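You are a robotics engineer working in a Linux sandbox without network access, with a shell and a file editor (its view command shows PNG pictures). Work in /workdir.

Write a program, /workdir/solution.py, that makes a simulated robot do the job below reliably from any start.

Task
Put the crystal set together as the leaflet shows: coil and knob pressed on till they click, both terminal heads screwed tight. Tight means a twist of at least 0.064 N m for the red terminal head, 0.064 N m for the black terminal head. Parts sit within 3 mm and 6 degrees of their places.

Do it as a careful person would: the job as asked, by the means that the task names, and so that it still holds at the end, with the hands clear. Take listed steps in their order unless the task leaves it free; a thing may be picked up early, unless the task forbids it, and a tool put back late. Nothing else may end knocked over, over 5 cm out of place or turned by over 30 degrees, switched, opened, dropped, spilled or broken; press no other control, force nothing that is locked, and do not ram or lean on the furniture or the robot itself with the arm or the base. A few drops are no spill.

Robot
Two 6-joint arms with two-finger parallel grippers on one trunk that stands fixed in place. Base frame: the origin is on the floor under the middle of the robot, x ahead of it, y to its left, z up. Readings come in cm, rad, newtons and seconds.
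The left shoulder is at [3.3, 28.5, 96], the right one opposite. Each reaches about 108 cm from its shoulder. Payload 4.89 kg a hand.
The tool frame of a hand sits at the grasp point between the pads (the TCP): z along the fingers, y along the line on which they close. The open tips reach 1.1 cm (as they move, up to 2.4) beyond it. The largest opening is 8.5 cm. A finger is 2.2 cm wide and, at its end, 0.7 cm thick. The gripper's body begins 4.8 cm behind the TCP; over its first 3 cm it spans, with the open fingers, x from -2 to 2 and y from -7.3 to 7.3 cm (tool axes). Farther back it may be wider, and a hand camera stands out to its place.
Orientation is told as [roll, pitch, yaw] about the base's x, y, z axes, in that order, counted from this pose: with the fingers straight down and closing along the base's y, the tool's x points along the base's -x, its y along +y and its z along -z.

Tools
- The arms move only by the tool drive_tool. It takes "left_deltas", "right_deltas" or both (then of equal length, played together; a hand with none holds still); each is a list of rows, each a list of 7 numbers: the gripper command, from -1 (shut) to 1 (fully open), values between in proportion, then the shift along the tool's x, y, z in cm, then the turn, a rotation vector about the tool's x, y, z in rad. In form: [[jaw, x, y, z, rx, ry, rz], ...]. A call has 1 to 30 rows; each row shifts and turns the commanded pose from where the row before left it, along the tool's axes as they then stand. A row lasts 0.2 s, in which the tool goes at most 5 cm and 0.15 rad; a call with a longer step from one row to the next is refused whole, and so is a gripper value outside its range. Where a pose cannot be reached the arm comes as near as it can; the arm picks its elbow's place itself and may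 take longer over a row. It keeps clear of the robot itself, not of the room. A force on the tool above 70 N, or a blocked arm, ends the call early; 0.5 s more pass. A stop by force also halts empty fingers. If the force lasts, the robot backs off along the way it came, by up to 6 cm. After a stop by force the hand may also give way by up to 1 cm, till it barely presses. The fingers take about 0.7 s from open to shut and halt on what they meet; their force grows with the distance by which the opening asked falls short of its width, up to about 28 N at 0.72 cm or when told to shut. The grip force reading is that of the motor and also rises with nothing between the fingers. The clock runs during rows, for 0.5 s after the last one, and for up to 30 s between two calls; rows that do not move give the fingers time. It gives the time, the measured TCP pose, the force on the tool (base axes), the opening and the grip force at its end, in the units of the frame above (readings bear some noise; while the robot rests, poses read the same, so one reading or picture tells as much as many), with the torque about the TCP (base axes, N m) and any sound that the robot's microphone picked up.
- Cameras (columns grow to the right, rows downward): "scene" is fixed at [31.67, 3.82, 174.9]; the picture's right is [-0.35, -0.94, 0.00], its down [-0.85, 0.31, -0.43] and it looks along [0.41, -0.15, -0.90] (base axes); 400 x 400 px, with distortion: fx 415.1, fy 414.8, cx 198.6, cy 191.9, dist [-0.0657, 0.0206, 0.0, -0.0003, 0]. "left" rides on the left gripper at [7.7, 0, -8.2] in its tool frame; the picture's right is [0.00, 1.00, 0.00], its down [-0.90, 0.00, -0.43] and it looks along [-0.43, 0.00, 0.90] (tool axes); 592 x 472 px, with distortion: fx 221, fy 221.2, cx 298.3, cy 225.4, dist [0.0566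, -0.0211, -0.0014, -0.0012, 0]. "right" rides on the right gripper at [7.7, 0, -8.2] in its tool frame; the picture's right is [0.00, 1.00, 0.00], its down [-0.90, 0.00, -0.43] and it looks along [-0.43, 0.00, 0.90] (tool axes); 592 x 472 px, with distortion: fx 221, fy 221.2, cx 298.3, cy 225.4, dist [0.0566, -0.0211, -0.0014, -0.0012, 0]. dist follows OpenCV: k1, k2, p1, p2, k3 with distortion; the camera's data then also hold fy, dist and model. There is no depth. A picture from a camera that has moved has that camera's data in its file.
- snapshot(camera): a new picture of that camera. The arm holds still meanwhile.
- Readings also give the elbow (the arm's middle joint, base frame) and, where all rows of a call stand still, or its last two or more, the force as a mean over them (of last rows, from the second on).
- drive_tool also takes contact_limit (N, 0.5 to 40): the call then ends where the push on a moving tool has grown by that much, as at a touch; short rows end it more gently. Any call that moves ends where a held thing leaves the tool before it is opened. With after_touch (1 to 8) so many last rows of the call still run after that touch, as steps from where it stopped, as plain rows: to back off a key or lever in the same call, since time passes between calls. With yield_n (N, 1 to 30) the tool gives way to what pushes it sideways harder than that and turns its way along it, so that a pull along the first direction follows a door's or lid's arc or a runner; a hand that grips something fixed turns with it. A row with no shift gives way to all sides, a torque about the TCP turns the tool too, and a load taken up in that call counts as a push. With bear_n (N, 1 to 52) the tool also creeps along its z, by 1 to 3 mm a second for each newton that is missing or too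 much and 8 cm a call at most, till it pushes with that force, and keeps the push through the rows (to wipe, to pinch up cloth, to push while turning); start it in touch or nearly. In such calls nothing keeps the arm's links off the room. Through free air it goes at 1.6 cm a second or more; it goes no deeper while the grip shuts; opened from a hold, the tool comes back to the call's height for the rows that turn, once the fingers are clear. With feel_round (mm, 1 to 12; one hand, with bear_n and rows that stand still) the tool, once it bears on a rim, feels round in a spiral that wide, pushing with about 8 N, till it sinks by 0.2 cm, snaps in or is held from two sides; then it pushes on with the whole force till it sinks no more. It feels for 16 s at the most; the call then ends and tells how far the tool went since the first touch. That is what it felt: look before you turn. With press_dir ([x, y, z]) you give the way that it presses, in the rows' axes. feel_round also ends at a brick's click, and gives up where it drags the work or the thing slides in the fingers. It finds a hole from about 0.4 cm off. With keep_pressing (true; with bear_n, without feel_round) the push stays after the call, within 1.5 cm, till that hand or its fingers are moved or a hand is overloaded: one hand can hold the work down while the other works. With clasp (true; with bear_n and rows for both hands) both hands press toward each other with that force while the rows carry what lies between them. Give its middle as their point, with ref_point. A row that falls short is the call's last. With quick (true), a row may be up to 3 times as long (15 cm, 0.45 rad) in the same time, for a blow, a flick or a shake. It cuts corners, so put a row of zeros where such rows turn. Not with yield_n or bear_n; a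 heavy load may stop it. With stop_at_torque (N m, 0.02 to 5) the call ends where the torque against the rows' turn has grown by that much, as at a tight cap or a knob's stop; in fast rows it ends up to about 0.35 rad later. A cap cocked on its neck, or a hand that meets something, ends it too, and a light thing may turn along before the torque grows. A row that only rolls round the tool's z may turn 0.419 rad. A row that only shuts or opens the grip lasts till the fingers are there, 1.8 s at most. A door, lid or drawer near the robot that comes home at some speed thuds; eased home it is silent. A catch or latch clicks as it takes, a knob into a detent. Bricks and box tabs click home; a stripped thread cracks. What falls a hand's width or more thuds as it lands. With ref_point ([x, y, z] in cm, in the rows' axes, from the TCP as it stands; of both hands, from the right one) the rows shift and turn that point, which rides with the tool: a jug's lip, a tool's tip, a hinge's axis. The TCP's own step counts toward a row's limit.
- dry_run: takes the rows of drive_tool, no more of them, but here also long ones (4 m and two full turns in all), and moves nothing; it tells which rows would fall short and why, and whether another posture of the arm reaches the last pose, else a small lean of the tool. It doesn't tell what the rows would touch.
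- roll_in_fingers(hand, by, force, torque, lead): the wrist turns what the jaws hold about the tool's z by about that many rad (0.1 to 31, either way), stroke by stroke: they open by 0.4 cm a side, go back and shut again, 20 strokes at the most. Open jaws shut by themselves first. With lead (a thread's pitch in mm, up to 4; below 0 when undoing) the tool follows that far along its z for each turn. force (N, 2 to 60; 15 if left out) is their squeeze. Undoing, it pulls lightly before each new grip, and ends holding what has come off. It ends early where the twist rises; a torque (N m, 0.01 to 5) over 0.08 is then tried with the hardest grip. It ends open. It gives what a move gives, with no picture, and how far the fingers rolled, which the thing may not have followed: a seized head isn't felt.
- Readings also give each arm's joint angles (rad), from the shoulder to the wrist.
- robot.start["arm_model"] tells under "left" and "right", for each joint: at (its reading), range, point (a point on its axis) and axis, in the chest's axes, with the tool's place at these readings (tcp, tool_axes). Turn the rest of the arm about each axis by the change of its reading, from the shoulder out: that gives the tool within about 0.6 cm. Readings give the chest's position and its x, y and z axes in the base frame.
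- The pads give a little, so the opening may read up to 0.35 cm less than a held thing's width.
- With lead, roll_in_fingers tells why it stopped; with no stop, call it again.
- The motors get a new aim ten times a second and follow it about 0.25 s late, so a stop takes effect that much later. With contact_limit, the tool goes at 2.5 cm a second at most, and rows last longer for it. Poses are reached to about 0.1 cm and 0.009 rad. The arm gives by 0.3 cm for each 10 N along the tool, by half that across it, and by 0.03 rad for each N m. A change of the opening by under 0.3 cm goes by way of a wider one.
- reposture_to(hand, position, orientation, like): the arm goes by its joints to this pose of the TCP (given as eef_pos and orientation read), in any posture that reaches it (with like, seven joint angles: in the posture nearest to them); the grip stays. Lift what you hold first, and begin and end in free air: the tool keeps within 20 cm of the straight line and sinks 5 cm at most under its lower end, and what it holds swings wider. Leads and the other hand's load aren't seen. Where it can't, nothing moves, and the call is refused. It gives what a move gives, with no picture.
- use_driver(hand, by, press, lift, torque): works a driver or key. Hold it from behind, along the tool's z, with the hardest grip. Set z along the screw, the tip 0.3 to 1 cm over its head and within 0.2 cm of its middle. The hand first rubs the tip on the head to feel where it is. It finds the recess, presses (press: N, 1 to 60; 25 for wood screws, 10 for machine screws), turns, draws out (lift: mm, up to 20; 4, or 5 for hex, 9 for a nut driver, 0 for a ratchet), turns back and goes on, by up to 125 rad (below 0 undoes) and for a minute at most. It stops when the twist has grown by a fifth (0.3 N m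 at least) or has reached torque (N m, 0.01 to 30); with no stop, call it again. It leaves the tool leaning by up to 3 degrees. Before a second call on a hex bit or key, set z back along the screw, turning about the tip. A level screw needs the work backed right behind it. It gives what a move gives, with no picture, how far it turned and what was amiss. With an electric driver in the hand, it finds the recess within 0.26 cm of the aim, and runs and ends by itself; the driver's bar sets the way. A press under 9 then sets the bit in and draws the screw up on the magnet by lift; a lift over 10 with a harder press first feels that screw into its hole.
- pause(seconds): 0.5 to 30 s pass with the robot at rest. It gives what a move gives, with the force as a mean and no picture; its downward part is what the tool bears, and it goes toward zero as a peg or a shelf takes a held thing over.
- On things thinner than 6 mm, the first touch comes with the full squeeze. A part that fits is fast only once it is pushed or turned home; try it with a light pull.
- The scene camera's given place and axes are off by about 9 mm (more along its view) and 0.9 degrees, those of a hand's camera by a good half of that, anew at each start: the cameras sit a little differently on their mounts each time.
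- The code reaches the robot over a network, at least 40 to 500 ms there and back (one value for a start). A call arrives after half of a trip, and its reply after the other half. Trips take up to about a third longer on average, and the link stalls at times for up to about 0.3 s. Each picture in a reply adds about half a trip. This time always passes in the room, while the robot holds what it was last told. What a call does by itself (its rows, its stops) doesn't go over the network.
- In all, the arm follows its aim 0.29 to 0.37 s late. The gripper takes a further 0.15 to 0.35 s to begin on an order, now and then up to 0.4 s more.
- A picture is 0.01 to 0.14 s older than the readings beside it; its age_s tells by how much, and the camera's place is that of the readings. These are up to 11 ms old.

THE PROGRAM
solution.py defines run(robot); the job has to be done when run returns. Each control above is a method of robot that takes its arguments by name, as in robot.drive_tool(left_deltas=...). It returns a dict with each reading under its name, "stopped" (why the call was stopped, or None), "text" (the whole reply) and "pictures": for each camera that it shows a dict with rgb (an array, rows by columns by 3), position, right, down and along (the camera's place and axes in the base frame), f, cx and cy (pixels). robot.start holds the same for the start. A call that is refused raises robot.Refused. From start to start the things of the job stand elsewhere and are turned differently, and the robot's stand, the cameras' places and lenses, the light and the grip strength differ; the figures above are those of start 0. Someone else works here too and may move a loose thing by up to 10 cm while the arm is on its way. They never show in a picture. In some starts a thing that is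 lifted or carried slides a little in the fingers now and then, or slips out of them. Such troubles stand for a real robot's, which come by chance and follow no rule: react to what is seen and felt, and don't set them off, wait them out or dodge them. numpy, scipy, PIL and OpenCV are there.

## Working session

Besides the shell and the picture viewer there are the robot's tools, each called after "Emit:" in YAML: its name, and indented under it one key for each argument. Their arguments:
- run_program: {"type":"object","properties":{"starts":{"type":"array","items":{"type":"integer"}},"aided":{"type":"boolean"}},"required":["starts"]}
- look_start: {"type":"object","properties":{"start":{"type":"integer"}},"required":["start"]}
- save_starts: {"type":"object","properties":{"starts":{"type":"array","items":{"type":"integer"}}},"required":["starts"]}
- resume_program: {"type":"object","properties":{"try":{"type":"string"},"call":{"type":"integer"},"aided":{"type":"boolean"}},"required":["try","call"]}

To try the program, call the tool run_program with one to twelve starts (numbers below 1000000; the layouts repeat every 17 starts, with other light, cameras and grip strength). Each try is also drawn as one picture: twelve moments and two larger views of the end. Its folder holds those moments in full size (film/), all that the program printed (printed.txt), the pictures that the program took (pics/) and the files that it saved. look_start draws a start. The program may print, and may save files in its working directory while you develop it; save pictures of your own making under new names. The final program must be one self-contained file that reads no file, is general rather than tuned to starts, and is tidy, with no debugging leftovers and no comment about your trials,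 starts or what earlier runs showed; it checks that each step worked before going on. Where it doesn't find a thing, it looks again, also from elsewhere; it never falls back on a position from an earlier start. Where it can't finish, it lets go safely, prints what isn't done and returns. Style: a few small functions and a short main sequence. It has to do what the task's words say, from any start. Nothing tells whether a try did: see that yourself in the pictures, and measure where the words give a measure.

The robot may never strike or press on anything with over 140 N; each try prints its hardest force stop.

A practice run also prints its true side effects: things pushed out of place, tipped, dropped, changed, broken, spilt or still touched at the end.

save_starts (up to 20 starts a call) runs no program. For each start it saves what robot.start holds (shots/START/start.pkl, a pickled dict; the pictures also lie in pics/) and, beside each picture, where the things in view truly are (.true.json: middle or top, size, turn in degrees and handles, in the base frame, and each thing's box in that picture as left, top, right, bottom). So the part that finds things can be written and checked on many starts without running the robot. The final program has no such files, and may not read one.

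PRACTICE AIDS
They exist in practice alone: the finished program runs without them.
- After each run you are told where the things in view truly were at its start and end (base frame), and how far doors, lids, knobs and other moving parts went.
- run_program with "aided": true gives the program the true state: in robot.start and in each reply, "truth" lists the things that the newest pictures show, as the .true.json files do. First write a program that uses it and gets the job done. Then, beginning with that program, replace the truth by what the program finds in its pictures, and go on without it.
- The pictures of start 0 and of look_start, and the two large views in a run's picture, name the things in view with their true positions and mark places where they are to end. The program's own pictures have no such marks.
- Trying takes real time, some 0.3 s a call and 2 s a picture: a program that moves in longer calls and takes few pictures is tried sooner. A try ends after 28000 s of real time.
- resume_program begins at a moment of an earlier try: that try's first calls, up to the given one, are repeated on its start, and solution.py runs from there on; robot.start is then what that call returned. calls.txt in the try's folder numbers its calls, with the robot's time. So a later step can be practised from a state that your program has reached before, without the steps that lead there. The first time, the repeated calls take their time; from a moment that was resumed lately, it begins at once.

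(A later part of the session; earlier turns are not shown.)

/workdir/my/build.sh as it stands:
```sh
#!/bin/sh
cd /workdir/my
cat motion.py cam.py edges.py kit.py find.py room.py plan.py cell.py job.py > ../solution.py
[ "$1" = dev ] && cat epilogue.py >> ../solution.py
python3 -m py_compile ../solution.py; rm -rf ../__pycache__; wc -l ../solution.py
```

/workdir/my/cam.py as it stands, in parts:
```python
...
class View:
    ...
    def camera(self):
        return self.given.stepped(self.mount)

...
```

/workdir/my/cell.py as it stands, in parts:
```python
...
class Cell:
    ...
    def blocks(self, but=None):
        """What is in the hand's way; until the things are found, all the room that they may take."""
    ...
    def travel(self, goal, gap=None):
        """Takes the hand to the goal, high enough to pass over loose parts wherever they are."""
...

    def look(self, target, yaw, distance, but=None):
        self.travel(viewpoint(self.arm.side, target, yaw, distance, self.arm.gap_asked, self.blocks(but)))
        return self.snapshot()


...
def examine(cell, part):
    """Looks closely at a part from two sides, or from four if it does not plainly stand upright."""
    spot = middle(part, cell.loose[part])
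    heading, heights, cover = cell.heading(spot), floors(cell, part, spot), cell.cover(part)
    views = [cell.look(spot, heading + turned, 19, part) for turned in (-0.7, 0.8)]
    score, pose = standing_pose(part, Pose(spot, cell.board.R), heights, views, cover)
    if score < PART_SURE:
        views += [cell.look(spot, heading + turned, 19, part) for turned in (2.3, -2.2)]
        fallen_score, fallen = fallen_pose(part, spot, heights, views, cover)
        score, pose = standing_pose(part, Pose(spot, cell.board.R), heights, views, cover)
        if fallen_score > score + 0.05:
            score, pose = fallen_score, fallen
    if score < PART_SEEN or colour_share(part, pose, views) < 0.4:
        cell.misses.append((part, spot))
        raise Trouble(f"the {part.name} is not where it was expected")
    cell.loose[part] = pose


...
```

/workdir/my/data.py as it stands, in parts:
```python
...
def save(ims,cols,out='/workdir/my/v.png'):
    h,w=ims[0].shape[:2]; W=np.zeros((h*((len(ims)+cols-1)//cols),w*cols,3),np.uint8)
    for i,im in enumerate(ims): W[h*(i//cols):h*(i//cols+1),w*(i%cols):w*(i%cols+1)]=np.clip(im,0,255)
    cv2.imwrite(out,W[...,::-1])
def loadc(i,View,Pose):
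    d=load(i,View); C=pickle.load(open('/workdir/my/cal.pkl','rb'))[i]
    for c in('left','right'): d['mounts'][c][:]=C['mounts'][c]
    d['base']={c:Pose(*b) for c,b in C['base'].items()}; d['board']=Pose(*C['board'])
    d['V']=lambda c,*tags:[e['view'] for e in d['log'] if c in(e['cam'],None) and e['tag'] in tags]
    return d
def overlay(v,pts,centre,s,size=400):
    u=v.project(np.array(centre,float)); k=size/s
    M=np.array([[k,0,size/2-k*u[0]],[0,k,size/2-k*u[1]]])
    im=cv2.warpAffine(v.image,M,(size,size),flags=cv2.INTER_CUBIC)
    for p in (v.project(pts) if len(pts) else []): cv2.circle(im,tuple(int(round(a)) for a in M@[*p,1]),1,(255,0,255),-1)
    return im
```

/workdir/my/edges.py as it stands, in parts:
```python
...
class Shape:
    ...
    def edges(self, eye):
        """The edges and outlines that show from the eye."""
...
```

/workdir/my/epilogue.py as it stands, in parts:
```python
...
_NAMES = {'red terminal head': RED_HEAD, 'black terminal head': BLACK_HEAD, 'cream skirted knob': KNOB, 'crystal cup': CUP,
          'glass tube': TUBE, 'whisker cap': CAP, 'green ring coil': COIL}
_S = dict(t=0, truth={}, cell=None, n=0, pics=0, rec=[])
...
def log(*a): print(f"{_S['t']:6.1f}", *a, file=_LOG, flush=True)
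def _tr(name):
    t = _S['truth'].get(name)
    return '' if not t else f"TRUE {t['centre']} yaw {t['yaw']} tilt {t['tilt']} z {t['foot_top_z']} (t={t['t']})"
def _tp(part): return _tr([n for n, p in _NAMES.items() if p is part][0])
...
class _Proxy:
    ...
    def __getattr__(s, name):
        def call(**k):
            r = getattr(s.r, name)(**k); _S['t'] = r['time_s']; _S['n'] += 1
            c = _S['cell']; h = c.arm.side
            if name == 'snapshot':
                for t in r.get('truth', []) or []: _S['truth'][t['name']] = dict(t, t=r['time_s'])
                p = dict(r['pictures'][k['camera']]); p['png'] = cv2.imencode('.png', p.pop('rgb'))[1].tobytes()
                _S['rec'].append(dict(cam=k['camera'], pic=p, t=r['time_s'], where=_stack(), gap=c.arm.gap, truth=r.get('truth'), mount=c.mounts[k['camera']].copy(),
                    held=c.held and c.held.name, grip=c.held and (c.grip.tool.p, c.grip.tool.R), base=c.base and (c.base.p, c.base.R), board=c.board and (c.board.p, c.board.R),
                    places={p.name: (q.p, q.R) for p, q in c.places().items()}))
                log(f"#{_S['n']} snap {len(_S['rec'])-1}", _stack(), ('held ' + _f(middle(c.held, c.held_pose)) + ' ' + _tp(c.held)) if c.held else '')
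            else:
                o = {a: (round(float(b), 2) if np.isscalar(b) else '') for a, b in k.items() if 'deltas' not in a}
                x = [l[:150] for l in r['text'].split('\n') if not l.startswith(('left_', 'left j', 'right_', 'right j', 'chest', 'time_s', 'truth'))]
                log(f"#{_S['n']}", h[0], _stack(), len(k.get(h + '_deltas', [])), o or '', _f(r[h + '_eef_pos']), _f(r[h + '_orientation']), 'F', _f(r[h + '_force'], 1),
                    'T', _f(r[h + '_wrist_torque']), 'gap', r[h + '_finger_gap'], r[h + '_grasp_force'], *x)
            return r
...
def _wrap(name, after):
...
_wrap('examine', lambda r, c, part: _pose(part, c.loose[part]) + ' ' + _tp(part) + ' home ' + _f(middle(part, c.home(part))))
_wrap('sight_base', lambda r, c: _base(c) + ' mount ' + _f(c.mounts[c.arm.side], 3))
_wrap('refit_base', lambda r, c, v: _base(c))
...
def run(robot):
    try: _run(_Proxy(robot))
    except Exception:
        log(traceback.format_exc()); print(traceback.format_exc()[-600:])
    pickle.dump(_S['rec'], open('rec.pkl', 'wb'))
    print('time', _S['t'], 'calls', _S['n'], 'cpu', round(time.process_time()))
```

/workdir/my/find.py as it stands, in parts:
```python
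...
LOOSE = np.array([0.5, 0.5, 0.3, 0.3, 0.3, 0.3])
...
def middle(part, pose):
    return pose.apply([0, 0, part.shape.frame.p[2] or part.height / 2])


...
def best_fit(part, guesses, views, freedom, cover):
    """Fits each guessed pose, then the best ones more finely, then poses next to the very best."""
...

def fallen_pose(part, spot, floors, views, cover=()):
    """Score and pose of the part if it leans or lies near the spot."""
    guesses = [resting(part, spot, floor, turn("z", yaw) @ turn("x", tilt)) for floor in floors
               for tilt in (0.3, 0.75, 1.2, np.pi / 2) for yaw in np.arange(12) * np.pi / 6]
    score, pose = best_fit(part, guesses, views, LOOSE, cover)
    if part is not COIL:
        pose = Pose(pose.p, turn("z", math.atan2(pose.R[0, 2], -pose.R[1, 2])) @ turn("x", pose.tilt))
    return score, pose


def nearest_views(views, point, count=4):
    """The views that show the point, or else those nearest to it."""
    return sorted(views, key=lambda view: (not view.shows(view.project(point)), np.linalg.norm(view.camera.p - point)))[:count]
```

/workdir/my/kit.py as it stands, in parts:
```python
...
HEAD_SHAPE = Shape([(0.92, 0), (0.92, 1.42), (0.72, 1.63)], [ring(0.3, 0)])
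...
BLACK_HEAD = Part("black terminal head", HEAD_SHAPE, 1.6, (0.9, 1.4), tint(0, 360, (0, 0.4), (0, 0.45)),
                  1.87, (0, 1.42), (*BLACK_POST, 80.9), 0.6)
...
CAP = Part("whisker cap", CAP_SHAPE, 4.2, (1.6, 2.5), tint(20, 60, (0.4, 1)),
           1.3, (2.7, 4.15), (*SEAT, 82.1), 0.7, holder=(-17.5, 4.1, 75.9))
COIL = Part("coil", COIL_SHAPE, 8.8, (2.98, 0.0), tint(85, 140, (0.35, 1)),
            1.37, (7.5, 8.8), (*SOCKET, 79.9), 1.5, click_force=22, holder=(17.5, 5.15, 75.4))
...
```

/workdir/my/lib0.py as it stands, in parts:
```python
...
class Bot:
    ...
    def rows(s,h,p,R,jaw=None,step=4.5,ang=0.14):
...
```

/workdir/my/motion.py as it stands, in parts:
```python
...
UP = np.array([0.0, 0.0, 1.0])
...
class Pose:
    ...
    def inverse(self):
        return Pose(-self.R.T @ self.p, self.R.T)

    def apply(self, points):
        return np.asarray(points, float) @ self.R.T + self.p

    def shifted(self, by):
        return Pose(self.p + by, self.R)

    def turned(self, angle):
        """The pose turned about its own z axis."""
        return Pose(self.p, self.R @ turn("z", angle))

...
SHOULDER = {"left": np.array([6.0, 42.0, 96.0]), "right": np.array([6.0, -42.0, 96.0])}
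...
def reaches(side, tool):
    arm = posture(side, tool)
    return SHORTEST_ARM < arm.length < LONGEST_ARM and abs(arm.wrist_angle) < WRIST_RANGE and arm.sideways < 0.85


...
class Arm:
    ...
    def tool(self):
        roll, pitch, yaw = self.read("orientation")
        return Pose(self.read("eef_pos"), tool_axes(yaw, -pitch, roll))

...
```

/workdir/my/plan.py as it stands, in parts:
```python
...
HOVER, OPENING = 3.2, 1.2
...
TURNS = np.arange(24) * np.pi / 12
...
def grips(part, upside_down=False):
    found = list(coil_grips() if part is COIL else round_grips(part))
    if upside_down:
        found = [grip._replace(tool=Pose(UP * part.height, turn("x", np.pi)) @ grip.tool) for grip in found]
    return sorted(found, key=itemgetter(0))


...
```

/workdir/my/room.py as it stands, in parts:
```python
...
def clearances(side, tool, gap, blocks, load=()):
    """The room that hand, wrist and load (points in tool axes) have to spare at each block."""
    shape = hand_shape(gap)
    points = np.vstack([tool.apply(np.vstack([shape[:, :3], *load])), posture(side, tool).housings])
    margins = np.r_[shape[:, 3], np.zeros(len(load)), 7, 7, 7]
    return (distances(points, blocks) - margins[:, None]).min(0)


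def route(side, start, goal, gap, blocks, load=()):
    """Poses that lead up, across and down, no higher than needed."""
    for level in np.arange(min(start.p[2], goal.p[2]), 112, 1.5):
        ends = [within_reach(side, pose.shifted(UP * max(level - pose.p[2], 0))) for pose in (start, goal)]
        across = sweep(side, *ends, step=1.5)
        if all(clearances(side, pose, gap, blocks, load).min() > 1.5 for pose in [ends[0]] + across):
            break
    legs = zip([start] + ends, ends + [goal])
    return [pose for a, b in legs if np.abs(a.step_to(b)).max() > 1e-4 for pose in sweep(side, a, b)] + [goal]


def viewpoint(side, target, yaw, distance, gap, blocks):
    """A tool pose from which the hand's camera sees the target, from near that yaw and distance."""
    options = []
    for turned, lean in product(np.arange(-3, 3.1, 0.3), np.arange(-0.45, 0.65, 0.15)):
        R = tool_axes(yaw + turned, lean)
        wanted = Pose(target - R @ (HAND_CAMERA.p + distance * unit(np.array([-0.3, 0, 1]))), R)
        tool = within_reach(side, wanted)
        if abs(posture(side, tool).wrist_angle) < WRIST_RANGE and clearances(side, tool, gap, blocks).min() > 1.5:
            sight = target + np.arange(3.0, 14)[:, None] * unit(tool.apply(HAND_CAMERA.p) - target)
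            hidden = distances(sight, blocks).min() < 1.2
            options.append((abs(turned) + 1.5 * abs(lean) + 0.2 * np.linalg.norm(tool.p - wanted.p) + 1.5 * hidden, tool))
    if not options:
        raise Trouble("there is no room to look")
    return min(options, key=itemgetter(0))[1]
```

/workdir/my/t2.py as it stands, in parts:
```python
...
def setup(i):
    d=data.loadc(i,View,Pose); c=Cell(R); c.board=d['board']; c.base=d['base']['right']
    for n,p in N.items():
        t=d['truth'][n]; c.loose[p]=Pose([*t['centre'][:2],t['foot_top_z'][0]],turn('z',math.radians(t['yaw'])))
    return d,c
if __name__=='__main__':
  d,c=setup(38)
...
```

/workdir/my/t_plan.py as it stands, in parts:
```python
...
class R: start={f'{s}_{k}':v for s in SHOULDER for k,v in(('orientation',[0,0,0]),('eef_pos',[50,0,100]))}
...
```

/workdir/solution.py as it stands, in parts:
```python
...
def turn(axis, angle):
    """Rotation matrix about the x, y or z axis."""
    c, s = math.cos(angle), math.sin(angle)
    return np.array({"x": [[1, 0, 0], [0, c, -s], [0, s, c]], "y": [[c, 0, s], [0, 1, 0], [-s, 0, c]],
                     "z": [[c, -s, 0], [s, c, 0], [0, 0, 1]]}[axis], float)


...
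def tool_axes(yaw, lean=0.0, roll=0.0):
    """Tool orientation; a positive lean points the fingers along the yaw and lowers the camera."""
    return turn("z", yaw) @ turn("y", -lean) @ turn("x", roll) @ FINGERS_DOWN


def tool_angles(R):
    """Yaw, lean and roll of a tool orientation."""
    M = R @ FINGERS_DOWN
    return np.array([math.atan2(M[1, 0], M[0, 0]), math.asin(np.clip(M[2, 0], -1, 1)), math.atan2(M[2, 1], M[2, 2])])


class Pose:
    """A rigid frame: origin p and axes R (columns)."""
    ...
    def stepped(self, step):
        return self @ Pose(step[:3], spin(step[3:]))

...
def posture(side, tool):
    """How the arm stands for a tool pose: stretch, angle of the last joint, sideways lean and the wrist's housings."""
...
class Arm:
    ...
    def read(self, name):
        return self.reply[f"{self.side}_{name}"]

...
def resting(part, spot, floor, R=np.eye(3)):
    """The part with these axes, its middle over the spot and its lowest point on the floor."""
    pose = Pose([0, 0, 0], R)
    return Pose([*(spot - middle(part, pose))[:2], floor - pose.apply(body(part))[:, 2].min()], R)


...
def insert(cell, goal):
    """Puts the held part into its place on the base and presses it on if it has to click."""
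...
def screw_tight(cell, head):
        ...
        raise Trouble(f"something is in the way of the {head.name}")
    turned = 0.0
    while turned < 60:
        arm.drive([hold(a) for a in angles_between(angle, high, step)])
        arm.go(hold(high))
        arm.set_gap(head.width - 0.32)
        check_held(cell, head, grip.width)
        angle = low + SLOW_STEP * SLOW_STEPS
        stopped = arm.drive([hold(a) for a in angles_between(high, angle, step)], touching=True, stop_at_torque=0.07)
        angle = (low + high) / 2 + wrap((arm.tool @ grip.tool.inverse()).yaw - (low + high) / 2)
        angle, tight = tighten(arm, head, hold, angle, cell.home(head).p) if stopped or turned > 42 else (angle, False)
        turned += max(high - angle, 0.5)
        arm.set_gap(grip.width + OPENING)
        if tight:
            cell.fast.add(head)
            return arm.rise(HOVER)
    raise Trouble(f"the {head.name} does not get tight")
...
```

Emit:
run_program:
  starts: [8,12,5]
  aided: true

```text
start 8: the program ran to its end; ended at 6 s after 3 calls; force stops 0; side effects: none; picture: runs/015_start8/film.png
truly, at the start (base frame, cm): crystal set middle [79.1, 0.4, 78.3], turned -46.0 degrees; crystal cup middle [69.5, -2.8, 76.3], turned -178.0 degrees; glass tube middle [56.0, 6.0, 77.1], turned 21.0 degrees; whisker cap middle [68.3, 14.4, 78.0], turned -46.0 degrees; green ring coil middle [93.4, -10.1, 79.8], turned -46.0 degrees; cream skirted knob middle [85.8, -18.4, 76.1], turned -91.0 degrees; red terminal head middle [63.5, 15.4, 75.9], turned -113.0 degrees; black terminal head middle [59.0, -11.0, 74.8], turned 80.0 degrees; blue t-shirt middle [48.4, 32.6, 78.8]; yellow duster middle [70.0, 47.9, 75.8]; wash basket middle [47.4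, 30.4, 76.5], turned -135.0 degrees; crystal set leaflet middle [99.4, 26.1, 87.3], turned -43.0 degrees
truly, at the end (base frame, cm): crystal set middle [79.1, 0.4, 78.3], turned -46.0 degrees; crystal cup middle [69.5, -2.8, 76.3], turned -178.0 degrees; glass tube middle [56.0, 6.0, 77.1], turned 21.0 degrees; whisker cap middle [68.3, 14.4, 78.0], turned -46.0 degrees; green ring coil middle [93.4, -10.1, 79.8], turned -46.0 degrees; cream skirted knob middle [85.8, -18.4, 76.1], turned -91.0 degrees; red terminal head middle [63.5, 15.4, 75.9], turned -113.0 degrees; black terminal head middle [59.0, -11.0, 74.8], turned 80.0 degrees; blue t-shirt middle [48.4, 32.6, 78.8]; wash basket middle [47.4, 30.4, 76.5], turned -135.0 degrees
ost recent call last):
  File "solution.py", line 1307, in run
    try: _run(_Proxy(robot))
         ~~~~^^^^^^^^^^^^^^^
  File "solution.py", line 1222, in run
    get_bearings(cell)
    ~~~~~~~~~~~~^^^^^^
  File "solution.py", line 914, in get_bearings
    views.append(View(cell.robot.snapshot(camera="scene")["pictures"]["scene"], cell.mounts["scene"]))
                      ~~~~~~~~~~~~~~~~~~~^^^^^^^^^^^^^^^^
  File "solution.py", line 1258, in call
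    r = getattr(s.r, name)(**k); _S['t'] = r['time_s']; _S['n'] += 1
                                           ~^^^^^^^^^^
KeyError: 'time_s'

time 5.8 calls 2 cpu 1

start 12: the program ran to its end; ended at 7 s after 3 calls; force stops 0; side effects: none; picture: runs/015_start12/film.png
truly, at the start (base frame, cm): crystal set middle [75.7, 2.8, 78.3], turned -45.0 degrees; crystal cup middle [52.0, -1.6, 75.2], turned 9.0 degrees; glass tube middle [69.0, 20.8, 77.1], turned 66.0 degrees; whisker cap middle [64.7, 16.6, 78.0], turned -45.0 degrees; green ring coil middle [90.2, -7.4, 79.8], turned -45.0 degrees; cream skirted knob middle [72.1, -10.4, 76.1], turned -51.0 degrees; red terminal head middle [62.6, -15.1, 74.8], turned -47.0 degrees; black terminal head middle [77.0, 18.9, 75.9], turned -157.0 degrees; blue t-shirt middle [44.9, 36.1, 78.8]; wash basket middle [43.8, 33.9, 76.5], turned -135.0 degrees; teal job board middle [74.2, 1.4, 75.8], turned -45.0 degrees
truly, at the end (base frame, cm): crystal set middle [75.7, 2.8, 78.3], turned -45.0 degrees; crystal cup middle [52.0, -1.6, 75.2], turned 9.0 degrees; glass tube middle [69.0, 20.8, 77.1], turned 66.0 degrees; whisker cap middle [64.7, 16.6, 78.0], turned -45.0 degrees; green ring coil middle [90.2, -7.4, 79.8], turned -45.0 degrees; cream skirted knob middle [72.1, -10.4, 76.1], turned -51.0 degrees; red terminal head middle [62.6, -15.1, 74.8], turned -47.0 degrees; black terminal head middle [77.0, 18.9, 75.9], turned -157.0 degrees; blue t-shirt middle [44.9, 36.1, 78.8]; wash basket middle [43.8, 33.9, 76.5], turned -135.0 degrees
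ost recent call last):
  File "solution.py", line 1307, in run
    try: _run(_Proxy(robot))
         ~~~~^^^^^^^^^^^^^^^
  File "solution.py", line 1222, in run
    get_bearings(cell)
    ~~~~~~~~~~~~^^^^^^
  File "solution.py", line 914, in get_bearings
    views.append(View(cell.robot.snapshot(camera="scene")["pictures"]["scene"], cell.mounts["scene"]))
                      ~~~~~~~~~~~~~~~~~~~^^^^^^^^^^^^^^^^
  File "solution.py", line 1258, in call
    r = getattr(s.r, name)(**k); _S['t'] = r['time_s']; _S['n'] += 1
                                           ~^^^^^^^^^^
KeyError: 'time_s'

time 6.5 calls 2 cpu 1

start 5: the program ran to its end; ended at 6 s after 3 calls; force stops 0; side effects: none; picture: runs/015_start5/film.png
truly, at the start (base frame, cm): crystal set middle [90.8, 10.5, 78.3], turned 115.0 degrees; crystal cup middle [75.9, -8.1, 76.3], turned 129.0 degrees; glass tube middle [69.7, 10.2, 77.1], turned -35.0 degrees; whisker cap middle [75.2, 20.2, 78.0], turned -45.0 degrees; green ring coil middle [100.7, -3.8, 79.8], turned -45.0 degrees; cream skirted knob middle [77.4, 2.7, 76.1], turned 17.0 degrees; red terminal head middle [81.7, -9.9, 75.9], turned -60.0 degrees; black terminal head middle [81.7, -18.1, 74.9], turned 139.0 degrees; blue t-shirt middle [55.5, 39.6, 78.8]; wash basket middle [54.4, 37.5, 76.5], turned -135.0 degrees; yellow duster middle [77.1, 55.0, 75.8]
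truly, at the end (base frame, cm): crystal set middle [90.8, 10.5, 78.3], turned 115.0 degrees; crystal cup middle [75.9, -8.1, 76.3], turned 129.0 degrees; glass tube middle [69.7, 10.2, 77.1], turned -35.0 degrees; whisker cap middle [75.2, 20.2, 78.0], turned -45.0 degrees; green ring coil middle [100.7, -3.8, 79.8], turned -45.0 degrees; cream skirted knob middle [77.4, 2.7, 76.1], turned 17.0 degrees; red terminal head middle [81.7, -9.9, 75.9], turned -60.0 degrees; black terminal head middle [81.7, -18.1, 74.9], turned 139.0 degrees; blue t-shirt middle [55.5, 39.6, 78.8]; wash basket middle [54.4, 37.5, 76.5], turned -135.0 degrees
ost recent call last):
  File "solution.py", line 1307, in run
    try: _run(_Proxy(robot))
         ~~~~^^^^^^^^^^^^^^^
  File "solution.py", line 1222, in run
    get_bearings(cell)
    ~~~~~~~~~~~~^^^^^^
  File "solution.py", line 914, in get_bearings
    views.append(View(cell.robot.snapshot(camera="scene")["pictures"]["scene"], cell.mounts["scene"]))
                      ~~~~~~~~~~~~~~~~~~~^^^^^^^^^^^^^^^^
  File "solution.py", line 1258, in call
    r = getattr(s.r, name)(**k); _S['t'] = r['time_s']; _S['n'] += 1
                                           ~^^^^^^^^^^
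KeyError: 'time_s'

time 6.1 calls 2 cpu 1
```

```bash
cd /workdir; sed -i "s/_S\['t'\] = r\['time_s'\]/_S['t'] = r.get('time_s', _S['t'])/; s/t=r\['time_s'\]/t=_S['t']/g" my/epilogue.py; sed -i "s/print(traceback.format_exc()\[-600:\])/print(traceback.format_exc()[-300:])/" my/epilogue.py; my/build.sh dev
```

```text
1311 ../solution.py
```

Emit:
run_program:
  starts: [8,12]
  aided: true

```text
start 8: the program ran to its end; ended at 37 s after 21 calls; force stops 0; side effects: none; picture: runs/016_start8/film.png
truly, at the start (base frame, cm): crystal set middle [79.1, 0.4, 78.3], turned -46.0 degrees; crystal cup middle [69.5, -2.8, 76.3], turned -178.0 degrees; glass tube middle [56.0, 6.0, 77.1], turned 21.0 degrees; whisker cap middle [68.3, 14.4, 78.0], turned -46.0 degrees; green ring coil middle [93.4, -10.1, 79.8], turned -46.0 degrees; cream skirted knob middle [85.8, -18.4, 76.1], turned -91.0 degrees; red terminal head middle [63.5, 15.4, 75.9], turned -113.0 degrees; black terminal head middle [59.0, -11.0, 74.8], turned 80.0 degrees; blue t-shirt middle [48.4, 32.6, 78.8]; yellow duster middle [70.0, 47.9, 75.8]; wash basket middle [47.4, 30.4, 76.5], turned -135.0 degrees; crystal set leaflet middle [99.4, 26.1, 87.3], turned -43.0 degrees
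truly, at the end (base frame, cm): crystal set middle [79.1, 0.4, 78.3], turned -46.0 degrees; crystal cup middle [69.5, -2.8, 76.3], turned -178.0 degrees; glass tube middle [56.0, 6.0, 77.1], turned 21.0 degrees; whisker cap middle [68.3, 14.4, 78.0], turned -46.0 degrees; green ring coil middle [93.4, -10.1, 79.8], turned -46.0 degrees; cream skirted knob middle [85.8, -18.4, 76.1], turned -91.0 degrees; red terminal head middle [63.5, 15.4, 75.9], turned -113.0 degrees; black terminal head middle [59.0, -11.0, 74.8], turned 80.0 degrees; teal job board middle [77.6, -1.0, 75.8], turned -46.0 degrees; crystal set leaflet middle [99.4, 26.1, 87.3], turned -43.0 degrees; blue t-shirt middle [48.4, 32.6, 78.8]; wash basket middle [47.4, 30.4, 76.5], turned -135.0 degrees
y", line 971, in survey
    sight_base(cell, nearest_views(views, base.p + UP * PANEL_Z, 2))
    ~~~~~~~~~~^^^^^^^^^^^^^^^^^^^^^^^^^^^^^^^^^^^^^^^^^^^^^^^^^^^^^^
  File "solution.py", line 1281, in wrapped
    m = after(r, *a, **k)
TypeError: <lambda>() takes 2 positional arguments but 3 were given

time 36.8 calls 21 cpu 11

start 12: the program ran to its end; ended at 41 s after 21 calls; force stops 0; side effects: none; picture: runs/016_start12/film.png
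truly, at the start (base frame, cm): crystal set middle [75.7, 2.8, 78.3], turned -45.0 degrees; crystal cup middle [52.0, -1.6, 75.2], turned 9.0 degrees; glass tube middle [69.0, 20.8, 77.1], turned 66.0 degrees; whisker cap middle [64.7, 16.6, 78.0], turned -45.0 degrees; green ring coil middle [90.2, -7.4, 79.8], turned -45.0 degrees; cream skirted knob middle [72.1, -10.4, 76.1], turned -51.0 degrees; red terminal head middle [62.6, -15.1, 74.8], turned -47.0 degrees; black terminal head middle [77.0, 18.9, 75.9], turned -157.0 degrees; blue t-shirt middle [44.9, 36.1, 78.8]; wash basket middle [43.8, 33.9, 76.5], turned -135.0 degrees; teal job board middle [74.2, 1.4, 75.8], turned -45.0 degrees
truly, at the end (base frame, cm): crystal set middle [75.7, 2.8, 78.3], turned -45.0 degrees; crystal cup middle [52.0, -1.6, 75.2], turned 9.0 degrees; glass tube middle [69.0, 20.8, 77.1], turned 66.0 degrees; whisker cap middle [64.7, 16.6, 78.0], turned -45.0 degrees; green ring coil middle [90.2, -7.4, 79.8], turned -45.0 degrees; cream skirted knob middle [72.1, -10.4, 76.1], turned -51.0 degrees; red terminal head middle [62.6, -15.1, 74.8], turned -47.0 degrees; black terminal head middle [77.0, 18.9, 75.9], turned -157.0 degrees; teal job board middle [74.2, 1.4, 75.8], turned -45.0 degrees; crystal set leaflet middle [99.8, 21.8, 87.3], turned -41.0 degrees; blue t-shirt middle [44.9, 36.1, 78.8]; wash basket middle [43.8, 33.9, 76.5], turned -135.0 degrees; folded blue t-shirt middle [106.7, -28.9, 74.9], turned -46.0 degrees; folded blue t-shirt middle [105.9, -30.4, 76.9], turned -44.0 degrees
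y", line 971, in survey
    sight_base(cell, nearest_views(views, base.p + UP * PANEL_Z, 2))
    ~~~~~~~~~~^^^^^^^^^^^^^^^^^^^^^^^^^^^^^^^^^^^^^^^^^^^^^^^^^^^^^^
  File "solution.py", line 1281, in wrapped
    m = after(r, *a, **k)
TypeError: <lambda>() takes 2 positional arguments but 3 were given

time 40.1 calls 21 cpu 10
```

```bash
cd /workdir; python3 - <<'E'
p='my/epilogue.py'; s=open(p).read()
s=s.replace('''        m = after(r, *a, **k)
''','''        try: m = after(r, *a, **k)
        except Exception as e: m = 'LOGERR ' + repr(e)
''')
s=s.replace("_wrap('sight_base', lambda r, c:","_wrap('sight_base', lambda r, c, *a:")
open(p,'w').write(s)
E
my/build.sh dev
cat > my/mock.py <<'E'
import sys,os; sys.path.insert(0,'/workdir/my'); import data
os.makedirs('/tmp/mock',exist_ok=True); os.chdir('/tmp/mock')
exec(open('/workdir/solution.py').read())
i=int(sys.argv[1]); d=data.loadc(i,View,Pose); T=d['truth']
pic=dict(d['log'][1]['pic']); pic['rgb']=d['log'][1]['rgb']; del pic['png']
class Mock:
    class Refused(Exception): pass
    def __init__(s):
        s.p={'left':Pose([52,18,109],tool_axes(0)),'right':Pose([62,-21,103],tool_axes(0))}; s.g={'left':8.5,'right':8.5}; s.t=0; s.tq=0; s.roll=0
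        s.start=dict(s.reply(),pictures={'scene':pic})
    def reply(s,stopped=None,text=''):
        r=dict(time_s=s.t,stopped=stopped,text=text)
        for h,p in s.p.items():
            y,l,ro=tool_angles(p.R); r.update({h+'_eef_pos':p.p.tolist(),h+'_orientation':[ro,-l,y],h+'_force':[0,0,0],h+'_wrist_torque':[0,0,s.tq],h+'_finger_gap':s.g[h],h+'_grasp_force':0})
        return r
    def snapshot(s,camera): return dict(pictures={camera:pic})
    def drive_tool(s,**k):
        h=[a[:-7] for a in k if 'deltas' in a][0]; rows=np.array(k[h+'_deltas']); assert 0<len(rows)<=30; st=None
        for r in rows:
            assert np.linalg.norm(r[1:4])<=5 and (np.linalg.norm(r[4:])<=.15 or (not r[1:6].any() and abs(r[6])<.419)),r
            s.p[h]=s.p[h].stepped(r[1:]); s.t+=.2
            assert posture(h,s.p[h]).length<81.5 and abs(posture(h,s.p[h]).wrist_angle)<3.0,posture(h,s.p[h])
            if 'stop_at_torque' in k:
                s.roll+=np.linalg.norm(r[4:])
                if s.roll>38: st='torque'; s.tq=.2; s.roll=0; break
        s.t+=.8
        g=(rows[-1,0]+1)*4.25
        s.g[h]=max(g,s.w) if g<s.g[h] else g
        return s.reply(st,'heard: snap' if k.get('bear_n',0)>10 else '')
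    w=0
M=Mock()
def fake_survey(c):
    c.board=d['board']; c.base=d['base']['right']
    for n,p in _NAMES.items():
        t=T[n]
        if p not in c.fitted: c.loose[p]=resting(p,np.array(t['centre']),t['foot_top_z'][0],turn('z',math.radians(t['yaw']))@turn('x',math.radians(t['tilt'])))
survey=fake_survey
find_board=lambda v:d['board']
fit=lambda sh,pose,*a,**k:pose
support=lambda *a:.8
colour_share=lambda *a:1
fit_base=lambda b,v,*a:(.8,b,v[0].mount)
def standing_pose(part,*a): return .8,_S['cell'].loose[part]
_p=pick
def pick(c,part,m): M.w=m.grip.width; _p(c,part,m)
run(M)
E
for i in 46 39 43 48; do python3 my/mock.py $i; grep -E "TROUBLE|LOGERR|>> plan|strokes" /tmp/mock/log.txt | cut -c1-170 | uniq | head -$((i==46?14:5)); done
```

```text
1312 ../solution.py
The crystal set is put together.
time 500.99999999998937 calls 303 cpu 37
   6.2 >> plan (4.4s) red terminal head right cost 9.42 grip 5.87 w 1.87 [-0.00 -0.70 3.14] [-1.56 -0.00 -1.16] goal [62.03 -3.51 76.02] tilt 1.6
  23.0 >> plan (4.4s) red terminal head right cost 9.42 grip 5.87 w 1.87 [-0.00 -0.70 3.14] [-1.56 -0.00 -1.16] goal [62.03 -3.51 76.02] tilt 1.6
  42.6 >> plan (0.6s) red terminal head right cost 10.41 grip 5.87 w 1.87 [0.00 0.70 0.00] [-1.56 0.00 2.76] goal [58.99 0.09 75.10] tilt 0.0
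  49.6 >> plan (0.7s) red terminal head right cost 10.41 grip 5.87 w 1.87 [0.00 0.70 0.00] [-1.56 0.00 2.76] goal [58.99 0.09 75.10] tilt 0.0
  68.8 >> plan (0.2s) red terminal head right cost 3.42 grip 2.46 w 1.87 [0.00 0.00 0.00] [0.00 0.00 2.62] goal [67.70 4.45 80.90] tilt 0.0
  74.8 >> plan (0.2s) red terminal head right cost 3.42 grip 2.46 w 1.87 [0.00 0.00 0.00] [0.00 0.00 2.62] goal [67.70 4.45 80.90] tilt 0.0
  91.6 >> plan (0.1s) red terminal head right cost 2.94 grip 2.46 w 1.87 [0.00 0.00 0.00] [0.00 0.00 2.62] goal [67.70 4.45 80.90] tilt 0.0
  97.0 >> best_strokes (0.3s) right lean 0.00 span 5.63
 188.8 >> plan (0.2s) red terminal head right cost 3.37 grip 2.46 w 1.87 [0.00 0.00 0.00] [0.00 0.00 2.62] goal [67.70 4.45 80.40] tilt 0.0
 196.6 >> plan (0.3s) black terminal head right cost 4.15 grip 2.70 w 1.87 [0.00 0.20 0.00] [0.06 0.00 2.79] goal [77.31 -5.17 80.90] tilt 0.0
 203.4 >> plan (0.3s) black terminal head right cost 4.15 grip 2.70 w 1.87 [0.00 0.20 0.00] [0.06 0.00 2.79] goal [77.31 -5.17 80.90] tilt 0.0
 220.8 >> plan (0.1s) black terminal head right cost 2.95 grip 2.46 w 1.87 [0.00 0.00 0.00] [0.00 0.00 2.62] goal [77.31 -5.17 80.90] tilt 0.0
 226.2 >> best_strokes (0.2s) right lean 0.00 span 5.63
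 318.0 >> plan (0.3s) black terminal head right cost 3.38 grip 2.46 w 1.87 [0.00 0.00 0.00] [0.00 0.00 2.62] goal [77.31 -5.17 80.40] tilt 0.0
Trying again: no hand can take the black terminal head.
Trying again: no hand can take the black terminal head.
Trying again: no hand can take the black terminal head.
Trying again: no hand can take the black terminal head.
Trying again: no hand can take the black terminal head.
Trying again: no hand can take the black terminal head.
Trying again: no hand can take the black terminal head.
Trying again: no hand can take the black terminal head.
Trying again: no hand can take the black terminal head.
Trying again: no hand can take the black terminal head.
Trying again: no hand can take the black terminal head.
Trying again: no hand can take the black terminal head.
Stopped: the black terminal head could not be put on. Not done: black terminal head, knob, crystal cup, glass tube, whisker cap, coil
cent call last):
  File "<string>", line 1308, in run
  File "<string>", line 1230, in run
  File "<string>", line 889, in park
  File "<string>", line 884, in travel
  File "<string>", line 704, in route
UnboundLocalError: cannot access local variable 'ends' where it is not associated with a value

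time 338.99999999999557 calls 199 cpu 8
   6.2 >> plan (0.8s) red terminal head left cost 5.88 grip 2.98 w 1.87 [0.00 0.40 0.00] [-0.44 0.00 2.86] goal [97.65 6.22 80.90] tilt 0.0
  24.0 >> plan (0.5s) red terminal head left cost 4.88 grip 2.98 w 1.87 [0.00 0.40 0.00] [-0.44 0.00 2.86] goal [97.65 6.22 80.90] tilt 0.0
  40.8 >> plan (0.1s) red terminal head left cost 4.56 grip 3.22 w 1.87 [0.00 0.55 0.00] [-0.80 0.00 2.84] goal [97.65 6.22 80.90] tilt 0.0
  46.4 >> best_strokes (0.1s) left lean 0.55 span 1.83
 299.4 >> plan (0.2s) red terminal head left cost 4.98 grip 3.22 w 1.87 [0.00 0.55 0.00] [-0.80 0.00 2.84] goal [97.65 6.22 80.40] tilt 0.0
The crystal set is put together.
time 501.79999999998904 calls 295 cpu 32
   6.2 >> plan (0.2s) red terminal head right cost 3.45 grip 2.46 w 1.87 [0.00 0.00 0.00] [0.00 0.00 2.62] goal [81.55 -7.98 80.90] tilt 0.0
  23.4 >> plan (0.2s) red terminal head right cost 3.45 grip 2.46 w 1.87 [0.00 0.00 0.00] [0.00 0.00 2.62] goal [81.55 -7.98 80.90] tilt 0.0
  41.2 >> plan (0.1s) red terminal head right cost 2.97 grip 2.46 w 1.87 [0.00 0.00 0.00] [0.00 0.00 2.62] goal [81.55 -7.98 80.90] tilt 0.0
  46.6 >> best_strokes (0.3s) right lean 0.00 span 5.76
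 138.0 >> plan (0.3s) red terminal head right cost 3.42 grip 2.46 w 1.87 [0.00 0.00 0.00] [0.00 0.00 2.62] goal [81.55 -7.98 80.40] tilt 0.0
The crystal set is put together.
time 803.4000000000269 calls 452 cpu 29
   6.2 >> plan (0.5s) red terminal head right cost 5.45 grip 2.98 w 1.87 [0.00 0.40 0.00] [-0.44 0.00 2.86] goal [94.83 1.92 80.90] tilt 0.0
  21.8 >> plan (0.7s) red terminal head right cost 5.45 grip 2.98 w 1.87 [0.00 0.40 0.00] [-0.44 0.00 2.86] goal [94.83 1.92 80.90] tilt 0.0
  39.0 >> plan (0.2s) red terminal head right cost 4.61 grip 3.22 w 1.87 [0.00 0.55 0.00] [-0.80 0.00 2.84] goal [94.83 1.92 80.90] tilt 0.0
  44.2 >> best_strokes (0.1s) left lean 0.55 span 1.96
 305.0 >> plan (0.2s) red terminal head left cost 4.69 grip 2.98 w 1.87 [0.00 0.40 0.00] [-0.44 0.00 2.86] goal [94.83 1.92 80.40] tilt 0.0
```

```bash
cd /workdir; sed -i 's/for level in np.arange(min(start.p\[2\], goal.p\[2\]), 112, 1.5):/for level in np.arange(min(start.p[2], goal.p[2], 111), 112, 1.5):/' my/room.py
cat > my/t5.py <<'E'
exec(open('my/t2.py').read().split("if __name")[0])
d,c=setup(39); t=d['truth']['black terminal head']; V=d['V'](None,'black terminal head')
sc,p=fallen_pose(BLACK_HEAD,np.array(t['centre']),[74.],V,()); print(sc,p.p,p.tilt,middle(BLACK_HEAD,p),t, c.board.inverse().apply(middle(BLACK_HEAD,p)), c.board.R.T@p.R[:,2])
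B=c.blocks(BLACK_HEAD)
for side in SHOULDER:
    for g in grips(BLACK_HEAD):
        r=[(clearances(side,p.turned(t)@g.tool,3.07,B)) for t in TURNS if reaches(side,(p.turned(t)@g.tool).shifted(UP*HOVER))]
        if r and abs(tool_angles(g.tool.R)[1])>.5: b=max(r,key=np.min); print(side,round(g.cost,1),tool_angles(g.tool.R).round(1),len(r),b.min().round(2),b.argmin())
data.save([data.overlay(v,p.apply(HEAD_SHAPE.edges(p.inverse().apply(v.camera.p))[0]),middle(BLACK_HEAD,p),100) for v in V],2)
E
python3 my/t5.py
```

```text
0.5394091666629752 [ 82.23914034 -17.44284185  74.926198  ] 1.6065126863832817 [ 81.71537065 -18.04686936  74.89763098] {'name': 'black terminal head', 'centre': [81.7, -18.1, 74.9], 'size': [1.9, 1.9, 1.6], 'yaw': 139.0, 'tilt': 90, 'foot_top_z': [73.8, 76.0]} [ 14.29859062 -18.33975897  74.89763098] [ 0.07162134 -0.99679249 -0.03570877]
left 3.5 [0.  0.7 0. ] 3 -1.35 0
left 3.6 [ 0.  -0.8  0. ] 4 -1.26 0
left 3.9 [ 0. -1.  0.] 5 -1.1 0
left 5.3 [0.  0.7 0. ] 3 -1.37 0
left 5.7 [ 0.  -0.8  0. ] 4 -1.27 0
left 5.9 [0.  0.7 0. ] 3 -0.99 0
left 6.3 [ 0. -1.  0.] 5 -1.11 0
left 7.0 [ 0.  -0.8  0. ] 4 -0.93 0
right 3.2 [0.  0.6 0. ] 15 -0.54 0
right 3.3 [ 0.  -0.6  0. ] 14 -2.0 0
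right 3.5 [0.  0.7 0. ] 14 -0.4 0
right 3.6 [ 0.  -0.8  0. ] 14 -0.29 0
right 3.9 [ 0. -1.  0.] 14 -0.1 0
right 4.7 [0.  0.6 0. ] 15 -0.08 0
right 4.7 [0.  0.6 0. ] 15 -0.56 0
right 4.9 [ 0.  -0.6  0. ] 14 -2.01 0
right 5.0 [ 0.  -0.6  0. ] 14 -1.54 0
right 5.3 [0.  0.7 0. ] 14 -0.41 0
right 5.7 [ 0.  -0.8  0. ] 14 -0.3 0
right 5.9 [0.  0.7 0. ] 14 0.02 0
right 6.3 [ 0. -1.  0.] 14 -0.11 0
right 6.9 [0.  0.6 0. ] 15 0.26 0
right 7.0 [ 0.  -0.8  0. ] 14 0.09 0
right 8.0 [ 0.  -0.6  0. ] 14 -1.21 0
```

View /workdir/my/v.png

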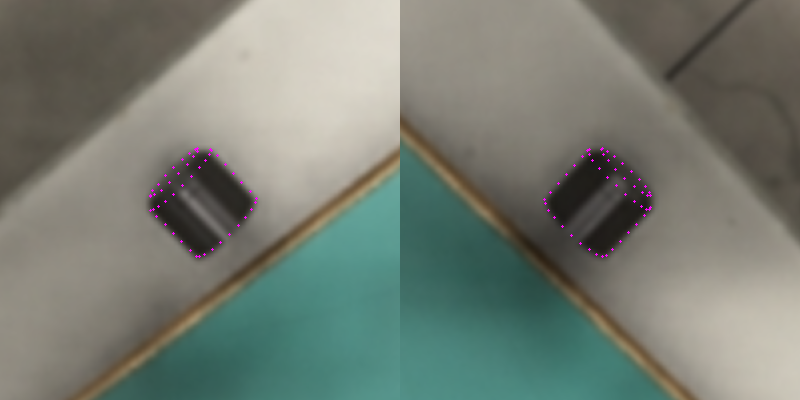

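```bash
cd /workdir; python3 - <<'E'
p='my/room.py'; s=open(p).read()
s=s.replace('''def viewpoint(side, target, yaw, distance, gap, blocks):
    """A tool pose from which the hand's camera sees the target, from near that yaw and distance."""''','''def viewpoint(side, target, yaw, slant, distance, gap, blocks):
    """A tool pose from which the hand's camera sees the target, from near that yaw, lean and distance."""''')
s=s.replace('''            options.append((abs(turned) + 1.5 * abs(lean) + 0.2 * np.linalg.norm(tool.p - wanted.p) + 1.5 * hidden, tool))
''','''            cost = abs(turned) + 1.5 * abs(lean - slant) + 0.2 * np.linalg.norm(tool.p - wanted.p) + 1.5 * hidden
            options.append((cost, tool))
''')
open(p,'w').write(s)
p='my/cell.py'; s=open(p).read()
s=s.replace('''    def look(self, target, yaw, distance, but=None):
        self.travel(viewpoint(self.arm.side, target, yaw, distance,''','''    def look(self, target, yaw, distance, but=None, slant=0.0):
        self.travel(viewpoint(self.arm.side, target, yaw, slant, distance,''')
s=s.replace('''        views += [cell.look(spot, heading + turned, 19, part) for turned in (2.3, -2.2)]
        fallen_score, fallen = fallen_pose(part, spot, heights, views, cover)
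''','''        views += [cell.look(spot, heading + turned, 20, part, slant=0.45) for turned in (2.2, 0.0, -2.2)]
        fallen_score, fallen = fallen_pose(part, cell.loose[part], heights, views, cover)
''')
s=s.replace("or from four if","or from five if")
open(p,'w').write(s)
p='my/find.py'; s=open(p).read()
a=s.index("def fallen_pose"); b=s.index("def nearest_views")
s=s[:a]+'''def fallen_pose(part, last, floors, views, cover):
    """Score and pose of the part if it leans or lies near its last known pose."""
    guesses = [last] if abs(last.tilt - np.pi / 2) < 0.01 else [
        resting(part, middle(part, last), floor, turn("z", yaw) @ turn("x", tilt))
        for floor, tilt, yaw in product(floors, (0.3, 0.75, 1.2, np.pi / 2), np.arange(12) * np.pi / 6)]
    score, pose = best_fit(part, guesses, views, LOOSE, cover)
    if part is COIL:
        return score, pose
    level = turn("z", math.atan2(pose.R[0, 2], -pose.R[1, 2]))
    if abs(pose.tilt - np.pi / 2) > 0.2 or part is CAP:
        return score, Pose(pose.p, level @ turn("x", pose.tilt))
    lying = [resting(part, middle(part, pose), floor, level @ turn("x", np.pi / 2)) for floor in floors]
    return score, min(lying, key=lambda one: abs(one.p[2] - pose.p[2]))


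'''+s[b:]
open(p,'w').write(s)
E
my/build.sh dev; python3 my/mock.py 46
```

```text
1318 ../solution.py
The crystal set is put together.
time 500.99999999998937 calls 303 cpu 40
```

Emit:
run_program:
  starts: [8,12,5]
  aided: true

```text
start 8: the program ran to its end; ended at 839 s after 379 calls; force stops 0; side effects: none; picture: runs/017_start8/film.png
truly, at the start (base frame, cm): crystal set middle [79.1, 0.4, 78.3], turned -46.0 degrees; crystal cup middle [69.5, -2.8, 76.3], turned -178.0 degrees; glass tube middle [56.0, 6.0, 77.1], turned 21.0 degrees; whisker cap middle [68.3, 14.4, 78.0], turned -46.0 degrees; green ring coil middle [93.4, -10.1, 79.8], turned -46.0 degrees; cream skirted knob middle [85.8, -18.4, 76.1], turned -91.0 degrees; red terminal head middle [63.5, 15.4, 75.9], turned -113.0 degrees; black terminal head middle [59.0, -11.0, 74.8], turned 80.0 degrees; blue t-shirt middle [48.4, 32.6, 78.8]; yellow duster middle [70.0, 47.9, 75.8]; wash basket middle [47.4, 30.4, 76.5], turned -135.0 degrees; crystal set leaflet middle [99.4, 26.1, 87.3], turned -43.0 degrees
truly, at the end (base frame, cm): crystal set middle [78.8, 0.4, 78.3], turned -46.0 degrees; crystal cup middle [76.4, 5.4, 80.9], turned 169.0 degrees; glass tube middle [76.5, 5.4, 81.9], turned 51.0 degrees; whisker cap middle [76.5, 5.4, 84.2], turned -46.0 degrees; green ring coil middle [84.2, 0.4, 84.3], turned -46.0 degrees; cream skirted knob middle [77.3, -2.1, 81.3], turned -75.0 degrees; red terminal head middle [70.9, 2.3, 81.2], turned -81.0 degrees; black terminal head middle [80.3, -7.5, 81.2], turned 64.0 degrees; blue t-shirt middle [48.4, 32.6, 78.8]; wash basket middle [47.4, 30.4, 76.5], turned -135.0 degrees
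The crystal set is put together.
time 838.5 calls 379 cpu 185

start 12: the program ran to its end; ended at 1121 s after 352 calls; force stops 0; side effects: none; picture: runs/017_start12/film.png
truly, at the start (base frame, cm): crystal set middle [75.7, 2.8, 78.3], turned -45.0 degrees; crystal cup middle [52.0, -1.6, 75.2], turned 9.0 degrees; glass tube middle [69.0, 20.8, 77.1], turned 66.0 degrees; whisker cap middle [64.7, 16.6, 78.0], turned -45.0 degrees; green ring coil middle [90.2, -7.4, 79.8], turned -45.0 degrees; cream skirted knob middle [72.1, -10.4, 76.1], turned -51.0 degrees; red terminal head middle [62.6, -15.1, 74.8], turned -47.0 degrees; black terminal head middle [77.0, 18.9, 75.9], turned -157.0 degrees; blue t-shirt middle [44.9, 36.1, 78.8]; wash basket middle [43.8, 33.9, 76.5], turned -135.0 degrees; teal job board middle [74.2, 1.4, 75.8], turned -45.0 degrees
truly, at the end (base frame, cm): crystal set middle [75.7, 2.8, 78.3], turned -45.0 degrees; crystal cup middle [52.0, -1.6, 75.2], turned 9.0 degrees; glass tube middle [69.0, 20.8, 77.1], turned 66.0 degrees; whisker cap middle [64.7, 16.6, 78.0], turned -45.0 degrees; green ring coil middle [90.2, -7.4, 79.8], turned -45.0 degrees; cream skirted knob middle [72.1, -10.4, 76.1], turned -51.0 degrees; red terminal head middle [62.1, -2.4, 76.1], turned -165.0 degrees; black terminal head middle [77.0, 18.9, 75.9], turned -157.0 degrees; blue t-shirt middle [44.9, 36.1, 78.8]; wash basket middle [43.8, 33.9, 76.5], turned -135.0 degrees
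Trying again: no hand can take the red terminal head.
Trying again: no hand can take the red terminal head.
Trying again: no hand can take the red terminal head.
Trying again: no hand can take the red terminal head.
Trying again: no hand can take the red terminal head.
Trying again: no hand can take the red terminal head.
Trying again: no hand can take the red terminal head.
Trying again: no hand can take the red terminal head.
Trying again: no hand can take the red terminal head.
Trying again: no hand can take the red terminal head.
Trying again: no hand can take the red terminal head.
Stopped: the red terminal head could not be put on. Not done: red terminal head, black terminal head, knob, crystal cup, glass tube, whisker cap, coil
time 1120.5 calls 352 cpu 814

start 5: the program ran to its end; ended at 910 s after 424 calls; force stops 0; side effects: none; picture: runs/017_start5/film.png
truly, at the start (base frame, cm): crystal set middle [90.8, 10.5, 78.3], turned 115.0 degrees; crystal cup middle [75.9, -8.1, 76.3], turned 129.0 degrees; glass tube middle [69.7, 10.2, 77.1], turned -35.0 degrees; whisker cap middle [75.2, 20.2, 78.0], turned -45.0 degrees; green ring coil middle [100.7, -3.8, 79.8], turned -45.0 degrees; cream skirted knob middle [77.4, 2.7, 76.1], turned 17.0 degrees; red terminal head middle [81.7, -9.9, 75.9], turned -60.0 degrees; black terminal head middle [81.7, -18.1, 74.9], turned 139.0 degrees; blue t-shirt middle [55.5, 39.6, 78.8]; wash basket middle [54.4, 37.5, 76.5], turned -135.0 degrees; yellow duster middle [77.1, 55.0, 75.8]
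truly, at the end (base frame, cm): crystal set middle [90.6, 10.6, 78.3], turned 115.0 degrees; crystal cup middle [91.1, 5.2, 80.9], turned 140.0 degrees; glass tube middle [91.1, 5.2, 81.9], turned -41.0 degrees; whisker cap middle [91.1, 5.2, 84.2], turned -66.0 degrees; green ring coil middle [85.6, 12.4, 84.3], turned -65.0 degrees; cream skirted knob middle [92.8, 12.5, 81.3], turned 11.0 degrees; red terminal head middle [97.4, 6.3, 81.2], turned -51.0 degrees; black terminal head middle [91.8, 18.7, 81.2], turned -60.0 degrees; blue t-shirt middle [55.5, 39.6, 78.8]; wash basket middle [54.4, 37.5, 76.5], turned -135.0 degrees
The crystal set is put together.
time 910.1 calls 424 cpu 137
```

```bash
cd /workdir
grep -E ">>|!!" runs/017_start12/log.txt | cut -c1-230 | sed -n 1,50p
```

```text
  40.5 >> support (0.0s) 0.76
  40.5 >> support (0.0s) 0.76
  40.5 >> support (0.0s) 0.76
  40.5 >> support (0.0s) 0.76
  40.5 >> support (0.0s) 0.76
  40.5 >> support (0.0s) 0.76
  40.5 >> support (0.0s) 0.76
  40.5 >> support (0.0s) 0.76
  40.5 >> support (0.0s) 0.76
  40.5 >> support (0.0s) 0.62
  40.5 >> support (0.0s) 0.39
  40.5 >> support (0.0s) 0.62
  40.5 >> support (0.0s) 0.76
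  40.5 >> support (0.0s) 0.76
  40.5 >> support (0.0s) 0.76
  40.5 >> sight_base (5.4s) [75.63 2.85] -45.0 TRUE [75.7, 2.8, 78.3] yaw -45.0 tilt 0 z [75.1, 81.5] (t=40.5) mount [-0.402 0.342 0.486 0.000 0.007 -0.001]
  40.5 >> support (0.0s) 0.46
  40.5 >> support (0.0s) 0.48
  40.5 >> support (0.0s) 0.48
  40.5 >> support (0.0s) 0.48
  40.5 >> support (0.0s) 0.40
  40.5 >> support (0.0s) 0.38
  40.5 >> support (0.0s) 0.48
  40.5 >> support (0.0s) 0.74
  40.5 >> support (0.0s) 0.74
  40.5 >> support (0.0s) 0.74
  40.5 >> support (0.0s) 0.74
  40.5 >> support (0.0s) 0.74
  40.5 >> support (0.0s) 0.74
  40.5 >> support (0.0s) 0.74
  40.5 >> support (0.0s) 0.20
  40.5 >> support (0.0s) 0.20
  40.5 >> support (0.0s) 0.20
  40.5 >> support (0.0s) 0.21
  40.5 >> support (0.0s) 0.25
  40.5 >> support (0.0s) 0.16
  40.5 >> support (0.0s) 0.14
  40.5 >> support (0.0s) 0.18
  40.5 >> support (0.0s) 0.18
  40.5 >> support (0.0s) 0.18
  40.5 >> support (0.0s) 0.19
  40.5 >> support (0.0s) 0.16
  40.5 >> support (0.0s) 0.19
  40.5 >> support (0.0s) 0.18
  40.5 >> support (0.0s) 0.14
  40.5 >> support (0.0s) 0.14
  40.5 >> support (0.0s) 0.15
  40.5 >> support (0.0s) 0.16
  40.5 >> support (0.0s) 0.10
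  40.5 >> support (0.0s) 0.11
```

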